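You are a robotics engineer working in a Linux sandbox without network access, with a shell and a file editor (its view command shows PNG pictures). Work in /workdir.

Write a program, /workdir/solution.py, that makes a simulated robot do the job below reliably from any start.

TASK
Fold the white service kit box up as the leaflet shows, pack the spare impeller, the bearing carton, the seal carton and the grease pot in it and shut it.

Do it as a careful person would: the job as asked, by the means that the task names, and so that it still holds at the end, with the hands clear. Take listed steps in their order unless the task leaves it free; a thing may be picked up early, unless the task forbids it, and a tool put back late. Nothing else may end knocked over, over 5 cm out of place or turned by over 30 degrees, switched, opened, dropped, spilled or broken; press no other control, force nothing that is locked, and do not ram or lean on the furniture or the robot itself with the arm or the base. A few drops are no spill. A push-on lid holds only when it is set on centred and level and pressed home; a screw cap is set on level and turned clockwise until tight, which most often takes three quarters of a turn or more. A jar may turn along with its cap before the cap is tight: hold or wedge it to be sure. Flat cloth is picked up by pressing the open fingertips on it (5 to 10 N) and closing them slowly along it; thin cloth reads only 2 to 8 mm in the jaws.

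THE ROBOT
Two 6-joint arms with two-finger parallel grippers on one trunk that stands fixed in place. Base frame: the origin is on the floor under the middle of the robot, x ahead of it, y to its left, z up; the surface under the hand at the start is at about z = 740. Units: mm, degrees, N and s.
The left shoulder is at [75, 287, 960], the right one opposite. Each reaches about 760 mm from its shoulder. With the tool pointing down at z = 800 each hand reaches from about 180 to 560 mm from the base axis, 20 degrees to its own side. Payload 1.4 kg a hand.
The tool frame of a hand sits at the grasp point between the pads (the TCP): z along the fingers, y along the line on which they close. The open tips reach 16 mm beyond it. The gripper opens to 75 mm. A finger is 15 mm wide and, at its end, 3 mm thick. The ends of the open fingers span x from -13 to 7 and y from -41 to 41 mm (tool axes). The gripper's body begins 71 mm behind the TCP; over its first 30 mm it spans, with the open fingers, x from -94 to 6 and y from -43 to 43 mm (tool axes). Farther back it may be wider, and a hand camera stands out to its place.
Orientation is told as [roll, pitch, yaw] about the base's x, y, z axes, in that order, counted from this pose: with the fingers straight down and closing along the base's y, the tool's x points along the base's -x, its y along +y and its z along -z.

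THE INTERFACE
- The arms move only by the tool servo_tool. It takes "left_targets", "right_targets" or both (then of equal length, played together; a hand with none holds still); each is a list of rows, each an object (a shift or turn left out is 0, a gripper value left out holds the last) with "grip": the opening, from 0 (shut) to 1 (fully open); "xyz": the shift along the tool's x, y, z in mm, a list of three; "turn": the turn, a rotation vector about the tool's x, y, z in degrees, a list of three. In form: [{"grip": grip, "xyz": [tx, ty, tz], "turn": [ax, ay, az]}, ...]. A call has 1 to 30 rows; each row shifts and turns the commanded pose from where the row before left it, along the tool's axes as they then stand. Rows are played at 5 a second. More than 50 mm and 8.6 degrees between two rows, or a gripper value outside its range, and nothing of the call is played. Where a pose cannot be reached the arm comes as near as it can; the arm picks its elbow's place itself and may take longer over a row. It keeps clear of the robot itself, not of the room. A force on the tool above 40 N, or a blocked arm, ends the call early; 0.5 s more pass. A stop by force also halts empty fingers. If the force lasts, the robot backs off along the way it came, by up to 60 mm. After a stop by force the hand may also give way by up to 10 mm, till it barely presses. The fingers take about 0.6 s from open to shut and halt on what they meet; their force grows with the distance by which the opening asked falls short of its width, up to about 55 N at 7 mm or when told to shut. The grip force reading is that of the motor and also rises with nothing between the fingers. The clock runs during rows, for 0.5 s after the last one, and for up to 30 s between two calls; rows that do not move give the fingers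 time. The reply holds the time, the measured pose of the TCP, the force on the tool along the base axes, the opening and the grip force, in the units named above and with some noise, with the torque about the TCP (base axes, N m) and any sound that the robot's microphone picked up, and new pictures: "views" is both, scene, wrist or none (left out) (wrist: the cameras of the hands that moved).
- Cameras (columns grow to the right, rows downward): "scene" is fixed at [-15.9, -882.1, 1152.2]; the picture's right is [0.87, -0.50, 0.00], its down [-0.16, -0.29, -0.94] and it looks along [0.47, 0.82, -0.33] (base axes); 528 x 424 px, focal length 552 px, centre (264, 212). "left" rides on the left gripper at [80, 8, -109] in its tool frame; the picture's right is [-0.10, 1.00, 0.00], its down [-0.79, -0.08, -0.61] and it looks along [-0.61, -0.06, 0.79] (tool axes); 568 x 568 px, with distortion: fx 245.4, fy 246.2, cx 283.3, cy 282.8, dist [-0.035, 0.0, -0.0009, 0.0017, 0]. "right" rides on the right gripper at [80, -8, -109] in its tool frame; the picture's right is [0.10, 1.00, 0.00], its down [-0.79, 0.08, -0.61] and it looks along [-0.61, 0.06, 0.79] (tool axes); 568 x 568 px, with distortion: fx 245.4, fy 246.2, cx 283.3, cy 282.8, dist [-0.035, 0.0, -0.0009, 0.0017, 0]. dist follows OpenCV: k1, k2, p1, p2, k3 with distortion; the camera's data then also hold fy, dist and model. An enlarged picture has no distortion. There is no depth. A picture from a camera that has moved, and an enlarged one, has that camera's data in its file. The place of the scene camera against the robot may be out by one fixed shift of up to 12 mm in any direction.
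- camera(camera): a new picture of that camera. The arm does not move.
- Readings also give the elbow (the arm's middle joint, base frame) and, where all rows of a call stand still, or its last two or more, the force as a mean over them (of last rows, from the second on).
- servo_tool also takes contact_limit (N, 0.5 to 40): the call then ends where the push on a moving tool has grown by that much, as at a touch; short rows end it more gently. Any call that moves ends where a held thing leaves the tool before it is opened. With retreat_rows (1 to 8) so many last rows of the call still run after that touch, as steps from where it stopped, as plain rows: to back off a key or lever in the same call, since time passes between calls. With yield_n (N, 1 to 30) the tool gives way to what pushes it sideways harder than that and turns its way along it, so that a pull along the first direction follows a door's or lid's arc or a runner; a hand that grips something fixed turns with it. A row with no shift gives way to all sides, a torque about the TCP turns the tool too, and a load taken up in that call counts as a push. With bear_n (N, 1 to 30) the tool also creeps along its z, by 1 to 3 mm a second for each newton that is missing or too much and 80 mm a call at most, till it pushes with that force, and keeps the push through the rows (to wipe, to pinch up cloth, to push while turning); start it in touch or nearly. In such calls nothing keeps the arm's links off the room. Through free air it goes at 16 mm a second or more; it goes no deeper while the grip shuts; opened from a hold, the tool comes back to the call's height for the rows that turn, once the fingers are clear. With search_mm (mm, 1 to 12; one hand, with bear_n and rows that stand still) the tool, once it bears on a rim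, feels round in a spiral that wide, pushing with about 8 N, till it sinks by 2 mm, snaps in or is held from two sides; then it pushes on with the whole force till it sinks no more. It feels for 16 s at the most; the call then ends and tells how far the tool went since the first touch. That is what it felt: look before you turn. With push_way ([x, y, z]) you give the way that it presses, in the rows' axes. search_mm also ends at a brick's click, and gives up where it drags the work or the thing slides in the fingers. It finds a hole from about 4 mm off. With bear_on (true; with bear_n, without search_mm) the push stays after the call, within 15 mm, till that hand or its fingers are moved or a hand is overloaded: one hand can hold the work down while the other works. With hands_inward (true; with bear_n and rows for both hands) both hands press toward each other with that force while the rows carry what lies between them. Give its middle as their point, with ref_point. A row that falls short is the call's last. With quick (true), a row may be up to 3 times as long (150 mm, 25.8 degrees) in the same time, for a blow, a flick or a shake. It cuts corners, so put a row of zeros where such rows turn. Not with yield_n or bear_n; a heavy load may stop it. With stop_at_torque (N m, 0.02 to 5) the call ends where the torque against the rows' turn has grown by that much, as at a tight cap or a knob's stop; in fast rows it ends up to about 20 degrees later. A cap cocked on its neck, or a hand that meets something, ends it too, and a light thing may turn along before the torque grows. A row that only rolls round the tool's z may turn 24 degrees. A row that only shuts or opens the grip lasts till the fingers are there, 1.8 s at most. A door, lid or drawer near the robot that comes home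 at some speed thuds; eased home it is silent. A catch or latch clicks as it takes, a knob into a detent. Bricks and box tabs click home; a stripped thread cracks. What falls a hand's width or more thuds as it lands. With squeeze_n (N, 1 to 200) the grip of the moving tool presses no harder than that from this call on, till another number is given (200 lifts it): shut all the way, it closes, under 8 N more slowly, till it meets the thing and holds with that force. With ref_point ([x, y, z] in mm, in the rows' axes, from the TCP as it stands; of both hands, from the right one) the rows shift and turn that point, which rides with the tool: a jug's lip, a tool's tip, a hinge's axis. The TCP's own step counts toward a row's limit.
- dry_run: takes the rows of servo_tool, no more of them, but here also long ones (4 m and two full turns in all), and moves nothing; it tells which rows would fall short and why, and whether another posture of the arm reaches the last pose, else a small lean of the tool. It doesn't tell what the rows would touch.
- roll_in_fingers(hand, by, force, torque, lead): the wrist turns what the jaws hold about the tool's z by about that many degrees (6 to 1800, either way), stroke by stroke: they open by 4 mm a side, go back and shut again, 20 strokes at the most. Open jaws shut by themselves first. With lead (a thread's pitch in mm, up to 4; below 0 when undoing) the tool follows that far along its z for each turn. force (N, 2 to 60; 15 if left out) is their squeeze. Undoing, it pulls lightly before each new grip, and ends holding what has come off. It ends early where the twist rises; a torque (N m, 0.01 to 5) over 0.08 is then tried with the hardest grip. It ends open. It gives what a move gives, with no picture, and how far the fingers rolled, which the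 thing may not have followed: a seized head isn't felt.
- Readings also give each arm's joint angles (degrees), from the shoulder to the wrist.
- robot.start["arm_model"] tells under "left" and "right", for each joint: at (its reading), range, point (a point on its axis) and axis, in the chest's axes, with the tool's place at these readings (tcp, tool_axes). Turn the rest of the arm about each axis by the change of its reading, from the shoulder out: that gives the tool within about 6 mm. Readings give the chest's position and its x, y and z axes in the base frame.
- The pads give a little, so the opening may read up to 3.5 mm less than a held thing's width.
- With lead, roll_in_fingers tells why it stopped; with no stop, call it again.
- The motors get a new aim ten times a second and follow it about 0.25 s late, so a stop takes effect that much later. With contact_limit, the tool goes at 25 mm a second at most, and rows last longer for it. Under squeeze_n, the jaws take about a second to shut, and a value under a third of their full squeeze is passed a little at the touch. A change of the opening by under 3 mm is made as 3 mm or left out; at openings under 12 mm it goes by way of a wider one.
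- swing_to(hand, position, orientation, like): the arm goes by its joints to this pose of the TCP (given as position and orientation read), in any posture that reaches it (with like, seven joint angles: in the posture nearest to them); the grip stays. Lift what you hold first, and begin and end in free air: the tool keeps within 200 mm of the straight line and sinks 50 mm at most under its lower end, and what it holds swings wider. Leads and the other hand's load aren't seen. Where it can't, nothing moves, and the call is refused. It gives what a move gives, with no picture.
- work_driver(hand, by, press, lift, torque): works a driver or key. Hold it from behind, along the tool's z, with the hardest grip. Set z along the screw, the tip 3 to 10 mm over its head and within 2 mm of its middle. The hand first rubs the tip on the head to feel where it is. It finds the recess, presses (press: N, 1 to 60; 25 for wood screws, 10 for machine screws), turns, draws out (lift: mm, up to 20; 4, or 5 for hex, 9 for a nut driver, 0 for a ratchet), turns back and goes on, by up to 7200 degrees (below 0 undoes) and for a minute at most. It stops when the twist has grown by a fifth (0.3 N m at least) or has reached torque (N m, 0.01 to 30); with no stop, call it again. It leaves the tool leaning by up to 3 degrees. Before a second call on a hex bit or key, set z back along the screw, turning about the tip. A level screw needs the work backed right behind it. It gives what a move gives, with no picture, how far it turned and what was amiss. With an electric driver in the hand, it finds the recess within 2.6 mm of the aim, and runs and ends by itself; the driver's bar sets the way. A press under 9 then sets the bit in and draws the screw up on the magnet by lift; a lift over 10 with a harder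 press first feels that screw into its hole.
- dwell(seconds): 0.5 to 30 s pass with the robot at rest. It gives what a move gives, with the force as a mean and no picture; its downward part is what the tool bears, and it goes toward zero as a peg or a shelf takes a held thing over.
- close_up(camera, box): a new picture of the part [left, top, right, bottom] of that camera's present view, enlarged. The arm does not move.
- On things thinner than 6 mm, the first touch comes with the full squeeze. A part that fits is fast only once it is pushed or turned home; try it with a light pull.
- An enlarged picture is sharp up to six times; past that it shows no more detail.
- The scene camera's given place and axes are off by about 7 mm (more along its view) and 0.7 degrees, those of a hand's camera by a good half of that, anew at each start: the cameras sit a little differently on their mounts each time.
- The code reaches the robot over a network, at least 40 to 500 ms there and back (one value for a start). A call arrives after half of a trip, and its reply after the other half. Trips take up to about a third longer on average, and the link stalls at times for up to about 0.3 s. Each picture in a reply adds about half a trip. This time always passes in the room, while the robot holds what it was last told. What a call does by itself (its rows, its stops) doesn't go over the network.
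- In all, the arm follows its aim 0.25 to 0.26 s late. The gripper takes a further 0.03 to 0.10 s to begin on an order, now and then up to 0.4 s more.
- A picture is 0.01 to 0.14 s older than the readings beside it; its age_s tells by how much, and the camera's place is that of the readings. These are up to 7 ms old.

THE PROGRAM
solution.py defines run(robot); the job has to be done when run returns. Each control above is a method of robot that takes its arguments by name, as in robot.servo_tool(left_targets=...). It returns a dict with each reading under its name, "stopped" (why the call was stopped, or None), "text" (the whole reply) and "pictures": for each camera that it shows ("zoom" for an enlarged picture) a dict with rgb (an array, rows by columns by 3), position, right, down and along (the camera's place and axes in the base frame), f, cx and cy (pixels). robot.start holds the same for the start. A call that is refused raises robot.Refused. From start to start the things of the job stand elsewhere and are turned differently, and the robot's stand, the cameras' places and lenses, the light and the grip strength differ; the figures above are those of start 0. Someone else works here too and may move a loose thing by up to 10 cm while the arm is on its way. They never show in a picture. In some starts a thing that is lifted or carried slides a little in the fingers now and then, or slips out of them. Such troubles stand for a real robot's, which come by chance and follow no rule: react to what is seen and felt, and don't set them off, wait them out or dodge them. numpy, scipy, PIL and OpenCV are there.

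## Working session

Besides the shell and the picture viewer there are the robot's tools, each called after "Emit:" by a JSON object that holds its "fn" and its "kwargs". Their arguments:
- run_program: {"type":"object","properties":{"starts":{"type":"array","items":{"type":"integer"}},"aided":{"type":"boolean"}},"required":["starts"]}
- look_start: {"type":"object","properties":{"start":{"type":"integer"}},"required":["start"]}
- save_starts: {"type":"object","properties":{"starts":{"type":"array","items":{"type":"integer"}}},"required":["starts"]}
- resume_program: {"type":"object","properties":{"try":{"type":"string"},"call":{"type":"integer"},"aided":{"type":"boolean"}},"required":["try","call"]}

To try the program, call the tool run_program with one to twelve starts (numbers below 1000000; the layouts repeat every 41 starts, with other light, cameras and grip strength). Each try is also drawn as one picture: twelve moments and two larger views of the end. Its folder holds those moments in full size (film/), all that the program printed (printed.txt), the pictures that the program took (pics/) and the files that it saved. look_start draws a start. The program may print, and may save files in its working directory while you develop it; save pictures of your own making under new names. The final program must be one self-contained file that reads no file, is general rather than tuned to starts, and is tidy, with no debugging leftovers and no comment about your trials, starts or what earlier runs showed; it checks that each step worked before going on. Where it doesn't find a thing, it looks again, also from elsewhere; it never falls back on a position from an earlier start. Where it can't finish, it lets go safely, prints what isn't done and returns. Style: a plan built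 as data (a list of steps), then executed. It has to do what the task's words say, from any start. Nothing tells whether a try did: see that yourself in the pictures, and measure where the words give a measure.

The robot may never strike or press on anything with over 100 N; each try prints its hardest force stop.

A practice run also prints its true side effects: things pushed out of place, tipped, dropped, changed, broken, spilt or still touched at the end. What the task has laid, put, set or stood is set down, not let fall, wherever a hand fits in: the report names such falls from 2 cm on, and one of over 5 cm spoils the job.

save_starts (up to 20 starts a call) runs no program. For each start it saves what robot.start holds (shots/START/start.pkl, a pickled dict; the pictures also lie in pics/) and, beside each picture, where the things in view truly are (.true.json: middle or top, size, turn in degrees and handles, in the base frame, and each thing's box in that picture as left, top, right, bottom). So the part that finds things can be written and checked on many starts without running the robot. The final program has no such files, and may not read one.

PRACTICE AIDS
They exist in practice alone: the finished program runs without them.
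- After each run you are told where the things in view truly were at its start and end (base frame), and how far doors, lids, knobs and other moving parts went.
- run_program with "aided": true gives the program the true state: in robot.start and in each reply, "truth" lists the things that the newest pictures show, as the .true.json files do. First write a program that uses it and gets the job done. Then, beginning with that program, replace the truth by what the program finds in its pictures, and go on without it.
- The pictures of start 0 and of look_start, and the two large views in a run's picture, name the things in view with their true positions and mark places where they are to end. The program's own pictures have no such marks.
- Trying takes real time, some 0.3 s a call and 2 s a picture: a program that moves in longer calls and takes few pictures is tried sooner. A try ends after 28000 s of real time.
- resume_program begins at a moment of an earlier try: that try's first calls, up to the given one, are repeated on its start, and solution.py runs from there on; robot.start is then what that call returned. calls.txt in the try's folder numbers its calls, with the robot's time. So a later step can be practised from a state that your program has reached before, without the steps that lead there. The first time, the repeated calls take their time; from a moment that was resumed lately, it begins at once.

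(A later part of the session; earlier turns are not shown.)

```bash
cd /workdir && ls -la . src dev && wc -l src/*.py dev/*.py
```

```text
.:
total 52
drwxr-xr-x  9 agent agent 4096 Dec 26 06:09 .
drwxr-xr-x 22 root  root  4096 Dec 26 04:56 ..
drwxr-xr-x  4 agent agent 4096 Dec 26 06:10 dev
-rw-r--r--  1 agent agent 1177 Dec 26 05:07 geo.py
drwxr-xr-x  2 agent agent 4096 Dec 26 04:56 pics
drwxr-xr-x 21 agent agent 4096 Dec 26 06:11 runs
drwxr-xr-x 42 agent agent 4096 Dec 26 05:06 shots
-rw-r--r--  1 agent agent 1114 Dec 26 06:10 solution.py
drwxr-xr-x  2 agent agent 4096 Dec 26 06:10 src
drwxr-xr-x  3 agent agent 4096 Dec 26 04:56 start0
drwxr-xr-x  2 agent agent 4096 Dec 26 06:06 view

dev:
total 27636
drwxr-xr-x 4 agent agent     4096 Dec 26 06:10 .
drwxr-xr-x 9 agent agent     4096 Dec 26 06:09 ..
drwxr-xr-x 2 agent agent     4096 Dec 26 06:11 __pycache__
-rw-r--r-- 1 agent agent 27166091 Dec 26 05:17 ba.pkl
-rw-r--r-- 1 agent agent     4431 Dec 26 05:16 ba.py
-rw-r--r-- 1 agent agent      188 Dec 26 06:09 build.py
-rw-r--r-- 1 agent agent     2455 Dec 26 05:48 c1.py
-rw-r--r-- 1 agent agent     1546 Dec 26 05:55 c2.py
-rw-r--r-- 1 agent agent     1343 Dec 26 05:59 c3.py
-rw-r--r-- 1 agent agent     1480 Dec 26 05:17 cal.py
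-rw-r--r-- 1 agent agent   873077 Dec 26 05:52 cal2.pkl
-rw-r--r-- 1 agent agent      937 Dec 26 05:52 cal2.py
-rw-r--r-- 1 agent agent     1748 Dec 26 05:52 cal3.py
-rw-r--r-- 1 agent agent     2136 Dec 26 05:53 cal4.py
-rw-r--r-- 1 agent agent     2462 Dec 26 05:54 cal5.py
-rw-r--r-- 1 agent agent     1732 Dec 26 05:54 cal6.py
drwxr-xr-x 2 agent agent     4096 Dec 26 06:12 ck
-rw-r--r-- 1 agent agent      901 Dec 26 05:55 col.py
-rw-r--r-- 1 agent agent    23036 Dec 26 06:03 col2.pkl
-rw-r--r-- 1 agent agent     1130 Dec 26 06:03 col2.py
-rw-r--r-- 1 agent agent     2047 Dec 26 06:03 col3.py
-rw-r--r-- 1 agent agent    38395 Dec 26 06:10 core.py
-rw-r--r-- 1 agent agent     4259 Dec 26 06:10 dv.py
-rw-r--r-- 1 agent agent     2090 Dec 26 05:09 e1.py
-rw-r--r-- 1 agent agent     1114 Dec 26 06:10 e10.py
-rw-r--r-- 1 agent agent     1540 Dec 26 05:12 e2.py
-rw-r--r-- 1 agent agent     1156 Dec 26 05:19 e3.py
-rw-r--r-- 1 agent agent      982 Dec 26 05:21 e4.py
-rw-r--r-- 1 agent agent     1350 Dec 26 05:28 e5.py
-rw-r--r-- 1 agent agent     1458 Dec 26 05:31 e6.py
-rw-r--r-- 1 agent agent     1724 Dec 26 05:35 e7.py
-rw-r--r-- 1 agent agent     1702 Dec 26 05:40 e8.py
-rw-r--r-- 1 agent agent     1879 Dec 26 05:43 e9.py
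-rw-r--r-- 1 agent agent     3908 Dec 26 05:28 ex.py
-rw-r--r-- 1 agent agent     1119 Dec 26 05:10 kin.py
-rw-r--r-- 1 agent agent     1819 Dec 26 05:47 lay.py
-rw-r--r-- 1 agent agent     4874 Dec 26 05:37 lib.py
-rw-r--r-- 1 agent agent      930 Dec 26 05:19 mont.py
-rw-r--r-- 1 agent agent     1008 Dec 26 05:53 plot.py
-rw-r--r-- 1 agent agent      548 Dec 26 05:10 t1.py
-rw-r--r-- 1 agent agent      626 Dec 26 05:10 t2.py
-rw-r--r-- 1 agent agent     1088 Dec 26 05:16 t3.py
-rw-r--r-- 1 agent agent     1017 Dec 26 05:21 t4.py
-rw-r--r-- 1 agent agent      634 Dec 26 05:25 t5.py
-rw-r--r-- 1 agent agent      976 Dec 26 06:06 t6.py
-rw-r--r-- 1 agent agent      761 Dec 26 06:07 t7.py
-rw-r--r-- 1 agent agent     1335 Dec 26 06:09 t8.py

src:
total 48
drwxr-xr-x 2 agent agent  4096 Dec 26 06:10 .
drwxr-xr-x 9 agent agent  4096 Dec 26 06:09 ..
-rw-r--r-- 1 agent agent 11746 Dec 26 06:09 p1_geometry.py
-rw-r--r-- 1 agent agent 14590 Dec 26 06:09 p2_sight.py
-rw-r--r-- 1 agent agent 12059 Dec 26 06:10 p3_motion.py
   287 src/p1_geometry.py
   286 src/p2_sight.py
   244 src/p3_motion.py
    71 dev/ba.py
     4 dev/build.py
    41 dev/c1.py
    29 dev/c2.py
    28 dev/c3.py
    27 dev/cal.py
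    17 dev/cal2.py
    28 dev/cal3.py
    31 dev/cal4.py
    34 dev/cal5.py
    21 dev/cal6.py
    12 dev/col.py
    23 dev/col2.py
    27 dev/col3.py
   817 dev/core.py
    57 dev/dv.py
    36 dev/e1.py
    19 dev/e10.py
    19 dev/e2.py
    19 dev/e3.py
    19 dev/e4.py
    22 dev/e5.py
    25 dev/e6.py
    25 dev/e7.py
    27 dev/e8.py
    31 dev/e9.py
    61 dev/ex.py
    20 dev/kin.py
    30 dev/lay.py
    80 dev/lib.py
    11 dev/mont.py
    14 dev/plot.py
    13 dev/t1.py
    15 dev/t2.py
    20 dev/t3.py
    21 dev/t4.py
    13 dev/t5.py
    11 dev/t6.py
    15 dev/t7.py
    18 dev/t8.py
  2668 total
```

```bash
cd /workdir && cat src/p1_geometry.py
```

```text
from dataclasses import dataclass, field, replace

import cv2
import numpy as np
from scipy.ndimage import gaussian_filter, map_coordinates
from scipy.spatial.transform import Rotation

# --------------------------------------------------------------------------- geometry

X, Y, Z = np.eye(3)
HANDS = ("left", "right")
TABLE = 740.0
DOWN = np.diag([-1.0, 1.0, -1.0])       # tool axes at orientation [0, 0, 0]


class Trouble(Exception):
    """A step did not go as planned."""


def sind(a):
    return np.sin(np.radians(a))


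def cosd(a):
    return np.cos(np.radians(a))


def atand(y, x):
    return np.degrees(np.arctan2(y, x))


def norm(v):
    return np.linalg.norm(v, axis=-1)


def unit(v):
    v = np.asarray(v, float)
    return v / (norm(v)[..., None] + 1e-12)


def cross(a, b):
    a, b = np.asarray(a, float), np.asarray(b, float)
    return a[..., [1, 2, 0]] * b[..., [2, 0, 1]] - a[..., [2, 0, 1]] * b[..., [1, 2, 0]]


def turn(axis, degrees):
    """Rotation matrix about a unit axis."""
    x, y, z = axis
    c, s = cosd(degrees), sind(degrees)
    k = 1 - c
    return np.array([[c + x * x * k, x * y * k - z * s, x * z * k + y * s],
                     [y * x * k + z * s, c + y * y * k, y * z * k - x * s],
                     [z * x * k - y * s, z * y * k + x * s, c + z * z * k]])


def spin(vector):
    """Rotation matrix of a rotation vector in degrees."""
    return turn(unit(vector), norm(vector))


def rotvec(matrix):
    return Rotation.from_matrix(matrix).as_rotvec(degrees=True)


def tool_axes(along, toward):
    """Tool axes with z along `along` and x as near to `toward` as can be."""
    z = unit(along)
    x = unit(toward - z * (z @ toward))
    return np.c_[x, cross(z, x), z]


def segment_gaps(a, b):
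    """Distances between all segments of a and all of b (each n x 2 x 3)."""
    da, db = (a[:, 1] - a[:, 0])[:, None], (b[:, 1] - b[:, 0])[None]
    r = a[:, None, 0] - b[None, :, 0]
    aa, bb, ab = (da * da).sum(-1) + 1e-9, (db * db).sum(-1) + 1e-9, (da * db).sum(-1)
    ar, br = (da * r).sum(-1), (db * r).sum(-1)
    s = np.clip((ab * br - ar * bb) / (aa * bb - ab * ab + 1e-6), 0, 1)
    t = np.clip((ab * s + br) / bb, 0, 1)
    s = np.clip((ab * t - ar) / aa, 0, 1)
    return norm(r + da * s[..., None] - db * t[..., None])


# --------------------------------------------------------------------------- the arms

LIMITS = np.array([[-148, 173], [-88, 118], [26, 175], [-88, 88], [2, 178], [-118, 118.0]])
WRIST_TO_TCP = np.array([44, 0, 166.3])
UPPER_ARM, FOREARM, FOREARM_BEND = 264.0, np.hypot(245, 60), atand(60, 245)
STIFFNESS = np.radians([80, 80, 80, 10, 10, 10.0])          # N m a degree
FLEX = np.array([0.08, 0.06, 0.06, 0.55, 0.55, 0.55])       # degrees a N m, beyond the motors
BACKLASH = np.array([0.19, 0.07, 0.0, 0.02, 0.09, 0.05])    # degrees
FULL_OPENING = 75.0
TIP = 16.0                                                  # the fingertips' z in the tool frame


def side_of(hand):
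    return 1 if hand == "right" else -1


def shoulder(hand):
    return np.array([60, -300.0 * side_of(hand), 960])


def chain(hand, q):
    """TCP, tool axes, joint axes and points on them, for six joint angles."""
    s, base = side_of(hand), shoulder(hand)
    r1 = turn(Z, s * q[0])
    p2 = base + r1[:, 0] * 20
    p3 = p2 + r1 @ turn(Y, q[1])[:, 2] * UPPER_ARM
    p4 = p3 + r1 @ turn(Y, q[1] + q[2] - 90) @ [245, 0, 60]
    r4 = r1 @ turn(Y, q[1] + q[2] + q[3] - 180)
    wrist = p4 - r4[:, 2] * 74
    r5 = r4 @ turn(X, -s * (q[4] - 90))
    axes = r5 @ turn(Z, -s * q[5]) @ DOWN
    joints = np.array([s * Z, r1[:, 1], r1[:, 1], r1[:, 1], -s * r4[:, 0], -s * r5[:, 2]])
    return wrist + axes @ WRIST_TO_TCP, axes, joints, np.array([base, p2, p3, p4, wrist, wrist])


def joints_for(hand, p, axes):
    """Joint angles for a tool pose; beyond the arm's length the elbow comes out straight."""
    s = side_of(hand)
    w = p - axes @ WRIST_TO_TCP - shoulder(hand)
    heading = atand(w[1], w[0])
    m = turn(Z, -heading) @ axes @ DOWN
    pitch = atand(m[0, 2], m[2, 2])
    r, z = np.hypot(w[0], w[1]) - 20 + 74 * sind(pitch), w[2] + 74 * cosd(pitch)
    c = (r * r + z * z - UPPER_ARM ** 2 - FOREARM ** 2) / (2 * UPPER_ARM * FOREARM)
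    bend = np.degrees(np.arccos(np.clip(c, -1, 1)))
    q2 = atand(r, z) - atand(FOREARM * sind(bend), UPPER_ARM + FOREARM * cosd(bend))
    q3 = bend + FOREARM_BEND
    roll = np.degrees(np.arcsin(np.clip(m[1, 2], -1, 1)))
    return np.array([s * heading, q2, q3, pitch - q2 - q3 + 180, 90 + s * roll,
                     -s * atand(m[1, 0], m[1, 1])])


def joint_room(q):
    return min((q - LIMITS[:, 0]).min(), (LIMITS[:, 1] - q).min())


def weight_torque(links):
    """The torque of the arm's own weight at each joint, N m."""
    _, axes, joints, at = links
    centres = np.array([(at[1] + at[2]) / 2, (at[2] + at[3]) / 2, (at[3] + at[4]) / 2,
                        at[4] + axes @ [0, 0, 20], at[4] + axes @ [8, 0, 85]])
    borne = np.triu(np.ones((6, 5)), -1) * [1.5, 1.0, 0.45, 0.4, 0.7] * 9.8e-3
    levers = borne @ centres - borne.sum(1)[:, None] * at
    return (cross(levers, -Z) * joints).sum(1)


def friction(links):
    """How far each joint trails its command in motion, and its resting bias, in degrees."""
    reach = np.hypot(*(links[3][4] - links[3][0])[:2])
    return np.array([0.3, 0.3 + reach / 330, 1.0, 1.0, 1.05, 1.1]), np.array([0, 0.05, 0.4, -0.1, 0.1, 0])


def arm_capsules(hand, q, opening):
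    """The arm as segments with radii: two fingers of four segments each, then hand and links."""
    p, axes, joints, at = chain(hand, q)
    parts = []
    for s in (-1, 1):
        y = s * opening / 2
        parts += [[(3, y + s * 2, 14), (0, y + s * 7, -45), 4], [(-3, y + s * 2, 14), (-36, y + s * 4, -17), 3],
                  [(-36, y + s * 4, -17), (-88, y + s * 6, -42), 6], [(-8, y + s * 4, -5), (-25, y + s * 9, -45), 7]]
    parts += [[(-5, -42, -68), (-5, 42, -68), 12], [(-45, -42, -68), (-45, 42, -68), 12],
              [(-84, -42, -62), (-84, 42, -62), 10], [(-46, 0, -110), (-43, 0, -180), 30],
              [(0, 0, -105), (86, 0, -118), 8], [(86, -8, -116), (86, 8, -116), 14]]
    segments = np.array([part[:2] for part in parts], float) @ axes.T + p
    out, up = -side_of(hand) * joints[4], unit(at[3] - at[4])
    links = [[at[4] + 68 * out - 10 * up, at[4] + 68 * out + 27 * up], [at[3], at[3]], [at[3], at[2]], [at[2], at[1]]]
    return np.concatenate([segments, links]), np.array([part[2] for part in parts] + [31, 48, 26, 32.0])


def body_room(segments, radii):
    """Clearance from the robot's own platform and trunk."""
    x, z = segments[:-2, :, 0], segments[:-2, :, 2]
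    platform = np.hypot(np.maximum(x - 172, 0), np.maximum(z - 868, 0))
    return (np.minimum(platform, x - 105) - radii[:-2, None]).min()


# --------------------------------------------------------------------------- the box

CARD = 3.0


@dataclass
class Panel:
    """A panel of the flat blank: u to the box's right, v toward the lid, from the base's middle."""
    name: str
    parent: str
    outline: list           # the first two points lie on the crease
    creases: tuple = (0,)   # the outline's sides that are creases; the others are cut

    def __post_init__(self):
        self.outline = np.array(self.outline, float)
        flat = np.c_[self.outline, np.full(len(self.outline), CARD / 2)]
        self.hinge = (flat[0] + flat[1]) / 2
        along, inward = unit(flat[1] - flat[0]), flat.mean(0) - self.hinge
        self.out = unit(inward - along * (inward @ along))
        self.axis = cross(self.out, Z)
        sides = np.roll(flat, -1, 0) - flat
        self.normals = unit(cross(sides, Z)) * np.sign(cross(sides[0], inward)[2])
        self.corners = flat


def both_ways(half):
    """A whole outline from its right half, which begins on the crease."""
    return [(-half[0][0], half[0][1])] + half + [(-u, v) for u, v in half[:0:-1]]


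def make_panels():
    panels = [
        Panel("base", None, both_ways([(96.5, -86.6), (96.5, 86.5)]), (0, 1, 2, 3)),
        Panel("front wall", "base", both_ways([(96.5, -86.6), (96.5, -137.7)]), (0, 2)),
        Panel("wall top", "front wall", both_ways([(94.5, -137.7), (94, -144.5)]), (0, 2)),
        Panel("inner wall", "wall top", both_ways([(94, -144.5), (90.8, -192.8)])),
        Panel("back wall", "base", both_ways([(96.5, 86.5), (96.5, 137.5)]), (0, 2)),
        Panel("lid", "back wall", both_ways([(92, 137.5), (92, 300.4)]), (0, 1, 2, 3)),
        Panel("flap", "lid", both_ways([(86.7, 300.4), (75.1, 343)]))]
    wing = [(92, 299.5), (92, 143), (99.7, 145.5), (108.1, 151.1), (116.9, 160.4), (125.1, 173.4),
            (134.2, 190.6), (134.1, 283.5)]
    ear = [(145.4, 83), (98.7, 83), (98.7, 142.2), (135.7, 142.2), (145.4, 122)]
    for name, s in (("right", 1), ("left", -1)):
        panels += [
            Panel(name + " side", "base", np.array([(96.5, -83), (96.5, 83), (147.4, 83), (147.4, -83)]) * [s, 1], (0, 1, 3)),
            Panel(name + " front ear", name + " side", np.array(ear) * [s, -1]),
            Panel(name + " back ear", name + " side", np.array(ear) * [s, 1]),
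            Panel(name + " wing", "lid", np.array(wing) * [s, 1])]
    return panels


PANELS = make_panels()
INDEX = {panel.name: i for i, panel in enumerate(PANELS)}


class Box:
    """The box with its place on the table (x, y, yaw) and its creases' angles."""

    def __init__(self, place, angles):
        self.place, self.angles = np.array(place, float), np.array(angles, float)
        self.axes = turn(Z, place[2])
        self.origin = np.array([place[0], place[1], TABLE])
        turns, shifts = [self.axes], [self.origin]
        for panel, angle in zip(PANELS[1:], self.angles[1:]):
            i, fold = INDEX[panel.parent], turn(panel.axis, angle)
            turns.append(turns[i] @ fold)
            shifts.append(shifts[i] + turns[i] @ (panel.hinge - fold @ panel.hinge))
        self.turns, self.shifts = np.array(turns), np.array(shifts)

    def angle(self, name):
        return self.angles[INDEX[name]]

    def folded(self, angles):
        changed = self.angles.copy()
        for name, angle in angles.items():
            changed[INDEX[name]] = angle
        return Box(self.place, changed)

    def point(self, uvz, panel="base"):
        i = INDEX[panel]
        return np.asarray(uvz, float) @ self.turns[i].T + self.shifts[i]

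    def way(self, uvz, panel="base"):
        return self.turns[INDEX[panel]] @ np.asarray(uvz, float)

    def local(self, point):
        return (point - self.origin) @ self.axes

    def first_hit(self, eye, points):
        """For each ray from the eye, where it meets a panel: 1 is at the point, inf is never."""
        nearest = np.full(len(points), np.inf)
        for panel, r, shift in zip(PANELS, self.turns, self.shifts):
            start, ray = (eye - shift) @ r, (points - eye) @ r
            t = (CARD / 2 - start[2]) / np.where(abs(ray[:, 2]) < 1e-6, 1e-6, ray[:, 2])
            hit = start + ray * t[:, None]
            inside = (hit @ panel.normals.T <= (panel.corners * panel.normals).sum(1)).all(1)
            nearest = np.where(inside & (t > 0), np.minimum(nearest, t), nearest)
        return nearest

    def distance(self, points, skip=()):
        """Distance of each point from the card."""
        nearest = np.full(len(points), np.inf)
        for panel, r, shift in zip(PANELS, self.turns, self.shifts):
            if panel.name not in skip:
                local = (points - shift) @ r
                beyond = (local @ panel.normals.T - (panel.corners * panel.normals).sum(1)).max(1)
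                nearest = np.minimum(nearest, np.hypot(np.maximum(beyond, 0), local[:, 2] - CARD / 2))
        return nearest - CARD / 2
```

```bash
cd /workdir && cat src/p2_sight.py
```

```text
# --------------------------------------------------------------------------- seeing

def rim_samples():
    """Points along the panels' rims: place, outward normal, panel and whether the rim is cut."""
    rims = []
    for i, panel in enumerate(PANELS):
        for k, (a, b) in enumerate(zip(panel.corners, np.roll(panel.corners, -1, 0))):
            rims.append((a, b, panel.normals[k], i, k not in panel.creases))
    for s in (-1, 1):
        rims.append(([36 * s, -79, CARD / 2], [70 * s, -79, CARD / 2], -Y, 0, True))
    samples = []
    for a, b, normal, i, cut in rims:
        a, b = np.array(a, float), np.array(b, float)
        count = int((norm(b - a) - 3) / 5)
        for t in (np.arange(count) + 0.8) / (count + 0.6):
            p = a + (b - a) * t
            on_tab = PANELS[i].name == "inner wall" and p[1] < -192 and 33 < abs(p[0]) < 73
            if not on_tab:
                samples.append((p, normal, i, cut))
    return [np.array(column) for column in zip(*samples)]


def lineage():
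    """For each panel, the creases that move it."""
    table = np.zeros((len(PANELS), len(PANELS)), bool)
    for i, panel in enumerate(PANELS[1:], 1):
        table[i] = table[INDEX[panel.parent]]
        table[i, i] = True
    return table


RIM, RIM_NORMAL, RIM_PANEL, RIM_CUT = rim_samples()
MOVED_BY = lineage()


class View:
    """A picture with its camera's place."""

    def __init__(self, picture):
        self.rgb = np.asarray(picture["rgb"], np.float32)
        self.eye = np.array(picture["position"], float)
        self.axes = np.c_[picture["right"], picture["down"], picture["along"]]
        self.focal = np.array([picture["f"], picture.get("fy", picture["f"])])
        self.centre = np.array([picture["cx"], picture["cy"]])
        self.dist = picture.get("dist", [0] * 5)
        self.size = np.array(self.rgb.shape[1::-1])
        self.hidden = None      # capsules of the arms when the picture was taken

    def project(self, points):
        d = (points - self.eye) @ self.axes
        x, y = np.moveaxis(d[..., :2] / np.maximum(d[..., 2:], 1), -1, 0)
        k1, k2, p1, p2, _ = self.dist
        rr = np.minimum(x * x + y * y, 4)
        gain = 1 + k1 * rr + k2 * rr * rr
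        bent = [x * gain + 2 * p1 * x * y + p2 * (rr + 2 * x * x), y * gain + p1 * (rr + 2 * y * y) + 2 * p2 * x * y]
        return np.stack(bent, -1) * self.focal + self.centre

    def rays(self, pixels):
        matrix = np.array([[self.focal[0], 0, self.centre[0]], [0, self.focal[1], self.centre[1]], [0, 0, 1]])
        xy = cv2.undistortPoints(np.array(pixels, float).reshape(-1, 1, 2), matrix, np.array(self.dist, float))[:, 0]
        return np.c_[xy, np.ones(len(xy))] @ self.axes.T

    def on_level(self, pixels, z):
        rays = self.rays(pixels)
        return self.eye + rays * ((z - self.eye[2]) / rays[:, 2:])

    def shows(self, points, border=0):
        d, pixels = points - self.eye, self.project(points)
        ahead = d @ self.axes[:, 2] > np.maximum(20, 0.5 * norm(d))
        return ahead & (pixels > border).all(-1) & (pixels < self.size - 1 - border).all(-1)

    def behind_arm(self, points, spare=4):
        segments, radii = self.hidden
        ends = np.stack([self.eye + unit(points - self.eye) * 35, points], 1)
        return (segment_gaps(ends, segments) < radii + spare).any(1)


def visible_rims(view, box):
    """The rim points that should show as a step from bright card to something darker."""
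    turns = box.turns[RIM_PANEL]
    points = np.einsum("nij,nj->ni", turns, RIM) + box.shifts[RIM_PANEL]
    out, up = np.einsum("nij,nj->ni", turns, RIM_NORMAL), turns[:, :, 2]
    sight = unit(view.eye - points)
    facing = (sight * up).sum(1)
    points = points + up * np.sign(facing)[:, None] * CARD / 2
    distance = norm(view.eye - points)
    seen = view.shows(points, 8) & (abs(facing) > 0.17)
    seen &= box.first_hit(view.eye, points - 2 * out) > 1 - 2 / distance
    dark_edge = RIM_CUT & ((sight * out).sum(1) * CARD * view.focal[0] / distance > 0.9)
    beyond = points + 3.5 * unit(out - sight * (sight * out).sum(1)[:, None])
    seen &= dark_edge | np.isinf(box.first_hit(view.eye, beyond)) | (RIM_CUT & (RIM_PANEL == 0))
    seen[seen] = ~view.behind_arm(points[seen])
    return np.flatnonzero(seen), points[seen], out[seen], cross(up, out)[seen]


def rim_steps(view, points, out, along, reach):
    """Look across each rim for the step: pixel normal, offset of the step and its strength."""
    pixels = view.project(points)
    tangent = unit(view.project(points + along) - pixels)
    normal = tangent[:, ::-1] * [1, -1]
    normal *= np.sign(((view.project(points + out) - pixels) * normal).sum(1))[:, None]
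    if not hasattr(view, "red"):
        view.red = gaussian_filter(view.rgb[..., 0], 0.6)
        view.bright = max(np.percentile(view.red, 97), 120)
    span = int(np.ceil(reach.max())) + 2
    offsets = np.arange(-2 * span, 2 * span + 1) / 2
    spots = pixels[:, None] + normal[:, None] * offsets[None, :, None]
    red = map_coordinates(view.red, [spots[..., 1], spots[..., 0]], order=1, mode="nearest")
    inner, offsets = red[:, :-4], offsets[2:-2]
    step = (inner - red[:, 4:]) / (inner + 20) * (inner > 0.55 * view.bright)
    best = (np.minimum(step, 0.3 + 0.1 * step) * np.exp(-(offsets / reach[:, None]) ** 2)
            * (abs(offsets) <= reach[:, None])).argmax(1)
    rows = np.arange(len(best))
    for _ in range(2):
        best = np.clip(best, 1, len(offsets) - 2)
        best = best - 1 + np.stack([step[rows, best + k] for k in (-1, 0, 1)]).argmax(0)
    best = np.clip(best, 1, len(offsets) - 2)
    a, b, c = (step[rows, best + k] for k in (-1, 0, 1))
    return normal, offsets[best] + np.clip(0.25 * (a - c) / (a - 2 * b + c - 1e-6), -0.5, 0.5), b


ARM_SPREAD = [0.6, 0.7, 0.8, 1.8, 1.5, 2.8,     # joint offsets, degrees
              2, 2, 2, 0.6, 1.2,                # shift and tilt of the shoulder
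              3, 3, 3.5, 0.3, 0.3, 0.3]         # shift and turn of the camera on its mount
SLOT = {"left": slice(0, 17), "right": slice(17, 34), "scene": slice(34, 40)}
PLACE, ANGLES = slice(40, 43), slice(43, 43 + len(PANELS))
SILHOUETTE_TIP = np.array([3.7, FULL_OPENING / 2 + 2.5, TIP])


class Belief:
    """A Kalman filter over the errors of the arms and cameras and the state of the box."""

    def __init__(self):
        self.x = np.zeros(ANGLES.stop)
        self.cov = np.diag(np.r_[ARM_SPREAD * 2, [9] * 3, [0.7] * 3, [8, 8, 3], [0.03] * len(PANELS)] ** 2)

    @property
    def box(self):
        return Box(self.x[PLACE], self.x[ANGLES])

    def loosen(self, index, value, spread):
        if value is not None:
            self.x[index] = value
        self.cov[index, :] = self.cov[:, index] = 0
        self.cov[index, index] = spread ** 2

    def expect(self, name, angle, spread):
        self.loosen(ANGLES.start + INDEX[name], angle, spread)

    def nudged(self, shift, yaw):
        """The box may have slid by about this much."""
        self.cov[PLACE, PLACE] += np.diag([shift, shift, yaw]) ** 2

    def true_pose(self, hand, q, x=None):
        """Where the tool is when the links stand at the angles q, offsets aside."""
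        errors = (self.x if x is None else x)[SLOT[hand]]
        p, axes = chain(hand, q + errors[:6])[:2]
        tilt = spin([*errors[9:11], 0])
        return shoulder(hand) + errors[6:9] + tilt @ (p - shoulder(hand)), tilt @ axes

    def link_angles(self, hand, p, axes):
        """The inverse of true_pose."""
        errors = self.x[SLOT[hand]]
        tilt = spin([*errors[9:11], 0]).T
        return joints_for(hand, shoulder(hand) + tilt @ (p - shoulder(hand) - errors[6:9]), tilt @ axes) - errors[:6]

    def camera(self, name, q, mount, x):
        """A camera's true place and axes; mount is its stated pose on the tool or in the room."""
        errors = x[SLOT[name]][-6:]
        p, axes = (np.zeros(3), np.eye(3)) if name == "scene" else self.true_pose(name, q, x)
        return p + axes @ (mount[0] + errors[:3]), axes @ spin(errors[3:]) @ mount[1]

    def absorb(self, jacobian, prior, change, information):
        """Take in a fit whose parameters had this prior covariance and moved by `change`."""
        gain = self.cov @ jacobian.T
        self.x += gain @ np.linalg.solve(prior, change)
        self.cov -= gain @ np.linalg.solve(np.eye(len(prior)) + information @ prior, information) @ gain.T
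        self.cov = (self.cov + self.cov.T) / 2

    def see_fingers(self, hand, view, mount):
        """The two open fingertips in the hand's own picture tell how its camera sits."""
        dark = cv2.morphologyEx((view.rgb.max(2) < 100).astype(np.uint8), cv2.MORPH_OPEN, np.ones((5, 5)))
        labels = cv2.connectedComponents(dark)[1]
        local = View.__new__(View)
        local.__dict__ = dict(view.__dict__)

        def pixels(x):
            errors = x[SLOT[hand]][-6:]
            local.eye, local.axes = mount[0] + errors[:3], spin(errors[3:]) @ mount[1]
            return local.project(SILHOUETTE_TIP * [[1, -1, 1], [1, 1, 1]]).ravel()

        found, middle = [], view.size[0] // 2
        for half, left in ((labels[:, :middle], 0), (labels[:, middle:], middle)):
            root = half[-5][half[-5] > 0]
            if not len(root):
                return False
            rows, columns = np.nonzero(half == np.bincount(root).argmax())
            found += [columns[rows <= rows.min() + 4].mean() + left, rows.min() - 0.5]
        miss = found - pixels(self.x)
        jacobian = np.array([pixels(self.x + 0.01 * e) - pixels(self.x) for e in np.eye(len(self.x))]).T * 100
        total = jacobian @ self.cov @ jacobian.T + np.eye(4) * 1.5 ** 2
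        if miss @ np.linalg.solve(total, miss) > 25:
            return False
        gain = self.cov @ jacobian.T @ np.linalg.inv(total)
        self.x += gain @ miss
        self.cov -= gain @ jacobian @ self.cov
        return True

    def see_box(self, name, view, q, mount, sweep=()):
        """Fit the box's rims to a picture; returns, by panel, the rim points looked for and found."""
        eye, axes = self.camera(name, q, mount, self.x)
        jacobian = np.zeros((9 + len(PANELS), len(self.x)))
        jacobian[6:, PLACE.start:] = np.eye(3 + len(PANELS))
        for i in range(SLOT[name].start, SLOT[name].stop):
            moved = self.camera(name, q, mount, self.x + 0.01 * np.eye(len(self.x))[i])
            jacobian[:6, i] = np.r_[moved[0] - eye, rotvec(moved[1] @ axes.T)] * 100
        noise = np.r_[[0.5] * 3, [0.12] * 3, [0.02] * 3, [0.02] * len(PANELS)] ** 2
        prior = jacobian @ self.cov @ jacobian.T + np.diag(noise)
        start = np.r_[np.zeros(6), self.x[PLACE.start:]]
        y, spread, inverse = start.copy(), prior, np.linalg.inv(prior)
        view.eye, view.axes = eye, axes
        for panel in sweep:
            y[9 + INDEX[panel]] = self.best_angle(view, Box(y[6:9], y[9:]), panel)
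            spread = spread.copy()
            spread[9 + INDEX[panel], 9 + INDEX[panel]] = 9
        for share in (0.3, 0.4, 0.5, 0.6, 1, 1, 1):
            view.eye, view.axes = eye + y[:3], spin(y[3:6]) @ axes
            box = Box(y[6:9], y[9:])
            index, points, out, along = visible_rims(view, box)
            if len(index) < 12:
                return None
            pixels = view.project(points)
            gradient = np.stack([view.project(points + 0.1 * e) - pixels for e in np.eye(3)], -1) * 10
            motion = np.einsum("nij,nkj->nki", gradient, self.rim_motion(view, box, index, points))
            tangent = unit(view.project(points + along) - pixels)
            across = np.einsum("nki,ni->nk", motion, tangent[:, ::-1] * [1, -1])
            doubt = np.sqrt(np.einsum("nk,kl,nl->n", across, spread, across))
            scale = np.maximum(norm(gradient[:, 0]), 1)
            normal, offset, strength = rim_steps(view, points, out, along, np.clip(2.5 * doubt + 1.5 * scale, 3, 45))
            across = np.einsum("nki,ni->nk", motion, normal)
            sigma = scale * np.where(RIM_CUT[index], 0.9, 2.5)
            move = np.zeros(len(y))
            for width in (3, 1.5, 0.8, 0.5, 0.4):
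                miss = (offset - across @ move) / (0.5 * sigma + 0.5 * doubt * max(width - 0.5, 0))
                weight = (strength > 0.1) / sigma ** 2 / (1 + miss ** 2) ** 2
                information = across.T @ (across * weight[:, None])
                move = np.linalg.solve(information + inverse, across.T @ (weight * offset) + inverse @ (start - y))
            y += move
            spread = (1 - share) ** 2 * spread + np.linalg.inv(information + inverse)
        good = (strength > 0.1) & (abs(offset - across @ move) < 0.9 * sigma)
        view.marks = points, good
        if good.sum() < max(12, 0.4 * len(good)):
            return None
        self.absorb(jacobian, prior, y - start, information)
        panels = RIM_PANEL[index]
        return {panel.name: ((panels == i).sum(), good[panels == i].sum()) for i, panel in enumerate(PANELS)}

    @staticmethod
    def rim_motion(view, box, index, points):
        """How rim points move against the camera with each parameter of the fit."""
        count, degree = len(points), np.pi / 180
        hinges = np.array([box.point(panel.hinge, panel.name) for panel in PANELS])
        axes = np.array([box.way(panel.axis, panel.name) for panel in PANELS])
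        return np.concatenate([
            np.broadcast_to(-np.eye(3), (count, 3, 3)),
            -cross(np.eye(3)[None], (points - view.eye)[:, None]) * degree,
            np.broadcast_to(np.eye(3)[:2], (count, 2, 3)),
            cross(Z, points - box.origin)[:, None] * degree,
            cross(axes[None], points[:, None] - hinges) * degree * MOVED_BY[RIM_PANEL[index]][..., None]], 1)

    @staticmethod
    def best_angle(view, box, panel):
        """Search a crease's whole range for the angle at which the most rim shows."""
        angles, scores = np.arange(0, 131, 2.5), []
        for angle in angles:
            index, points, out, along = visible_rims(view, box.folded({panel: angle}))
            mine = MOVED_BY[RIM_PANEL[index], INDEX[panel]] & RIM_CUT[index]
            score = 0
            if mine.any():
                reach = np.maximum(2, 2.2 * view.focal[0] / norm(points[mine] - view.eye))
                _, offset, strength = rim_steps(view, points[mine], out[mine], along[mine], reach)
                score = ((strength > 0.1) * (1 - 0.3 * abs(offset) / reach) - 0.35).sum()
            scores.append(score)
        return angles[np.argmax(scores)] if max(scores) > 3 else box.angle(panel)
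```

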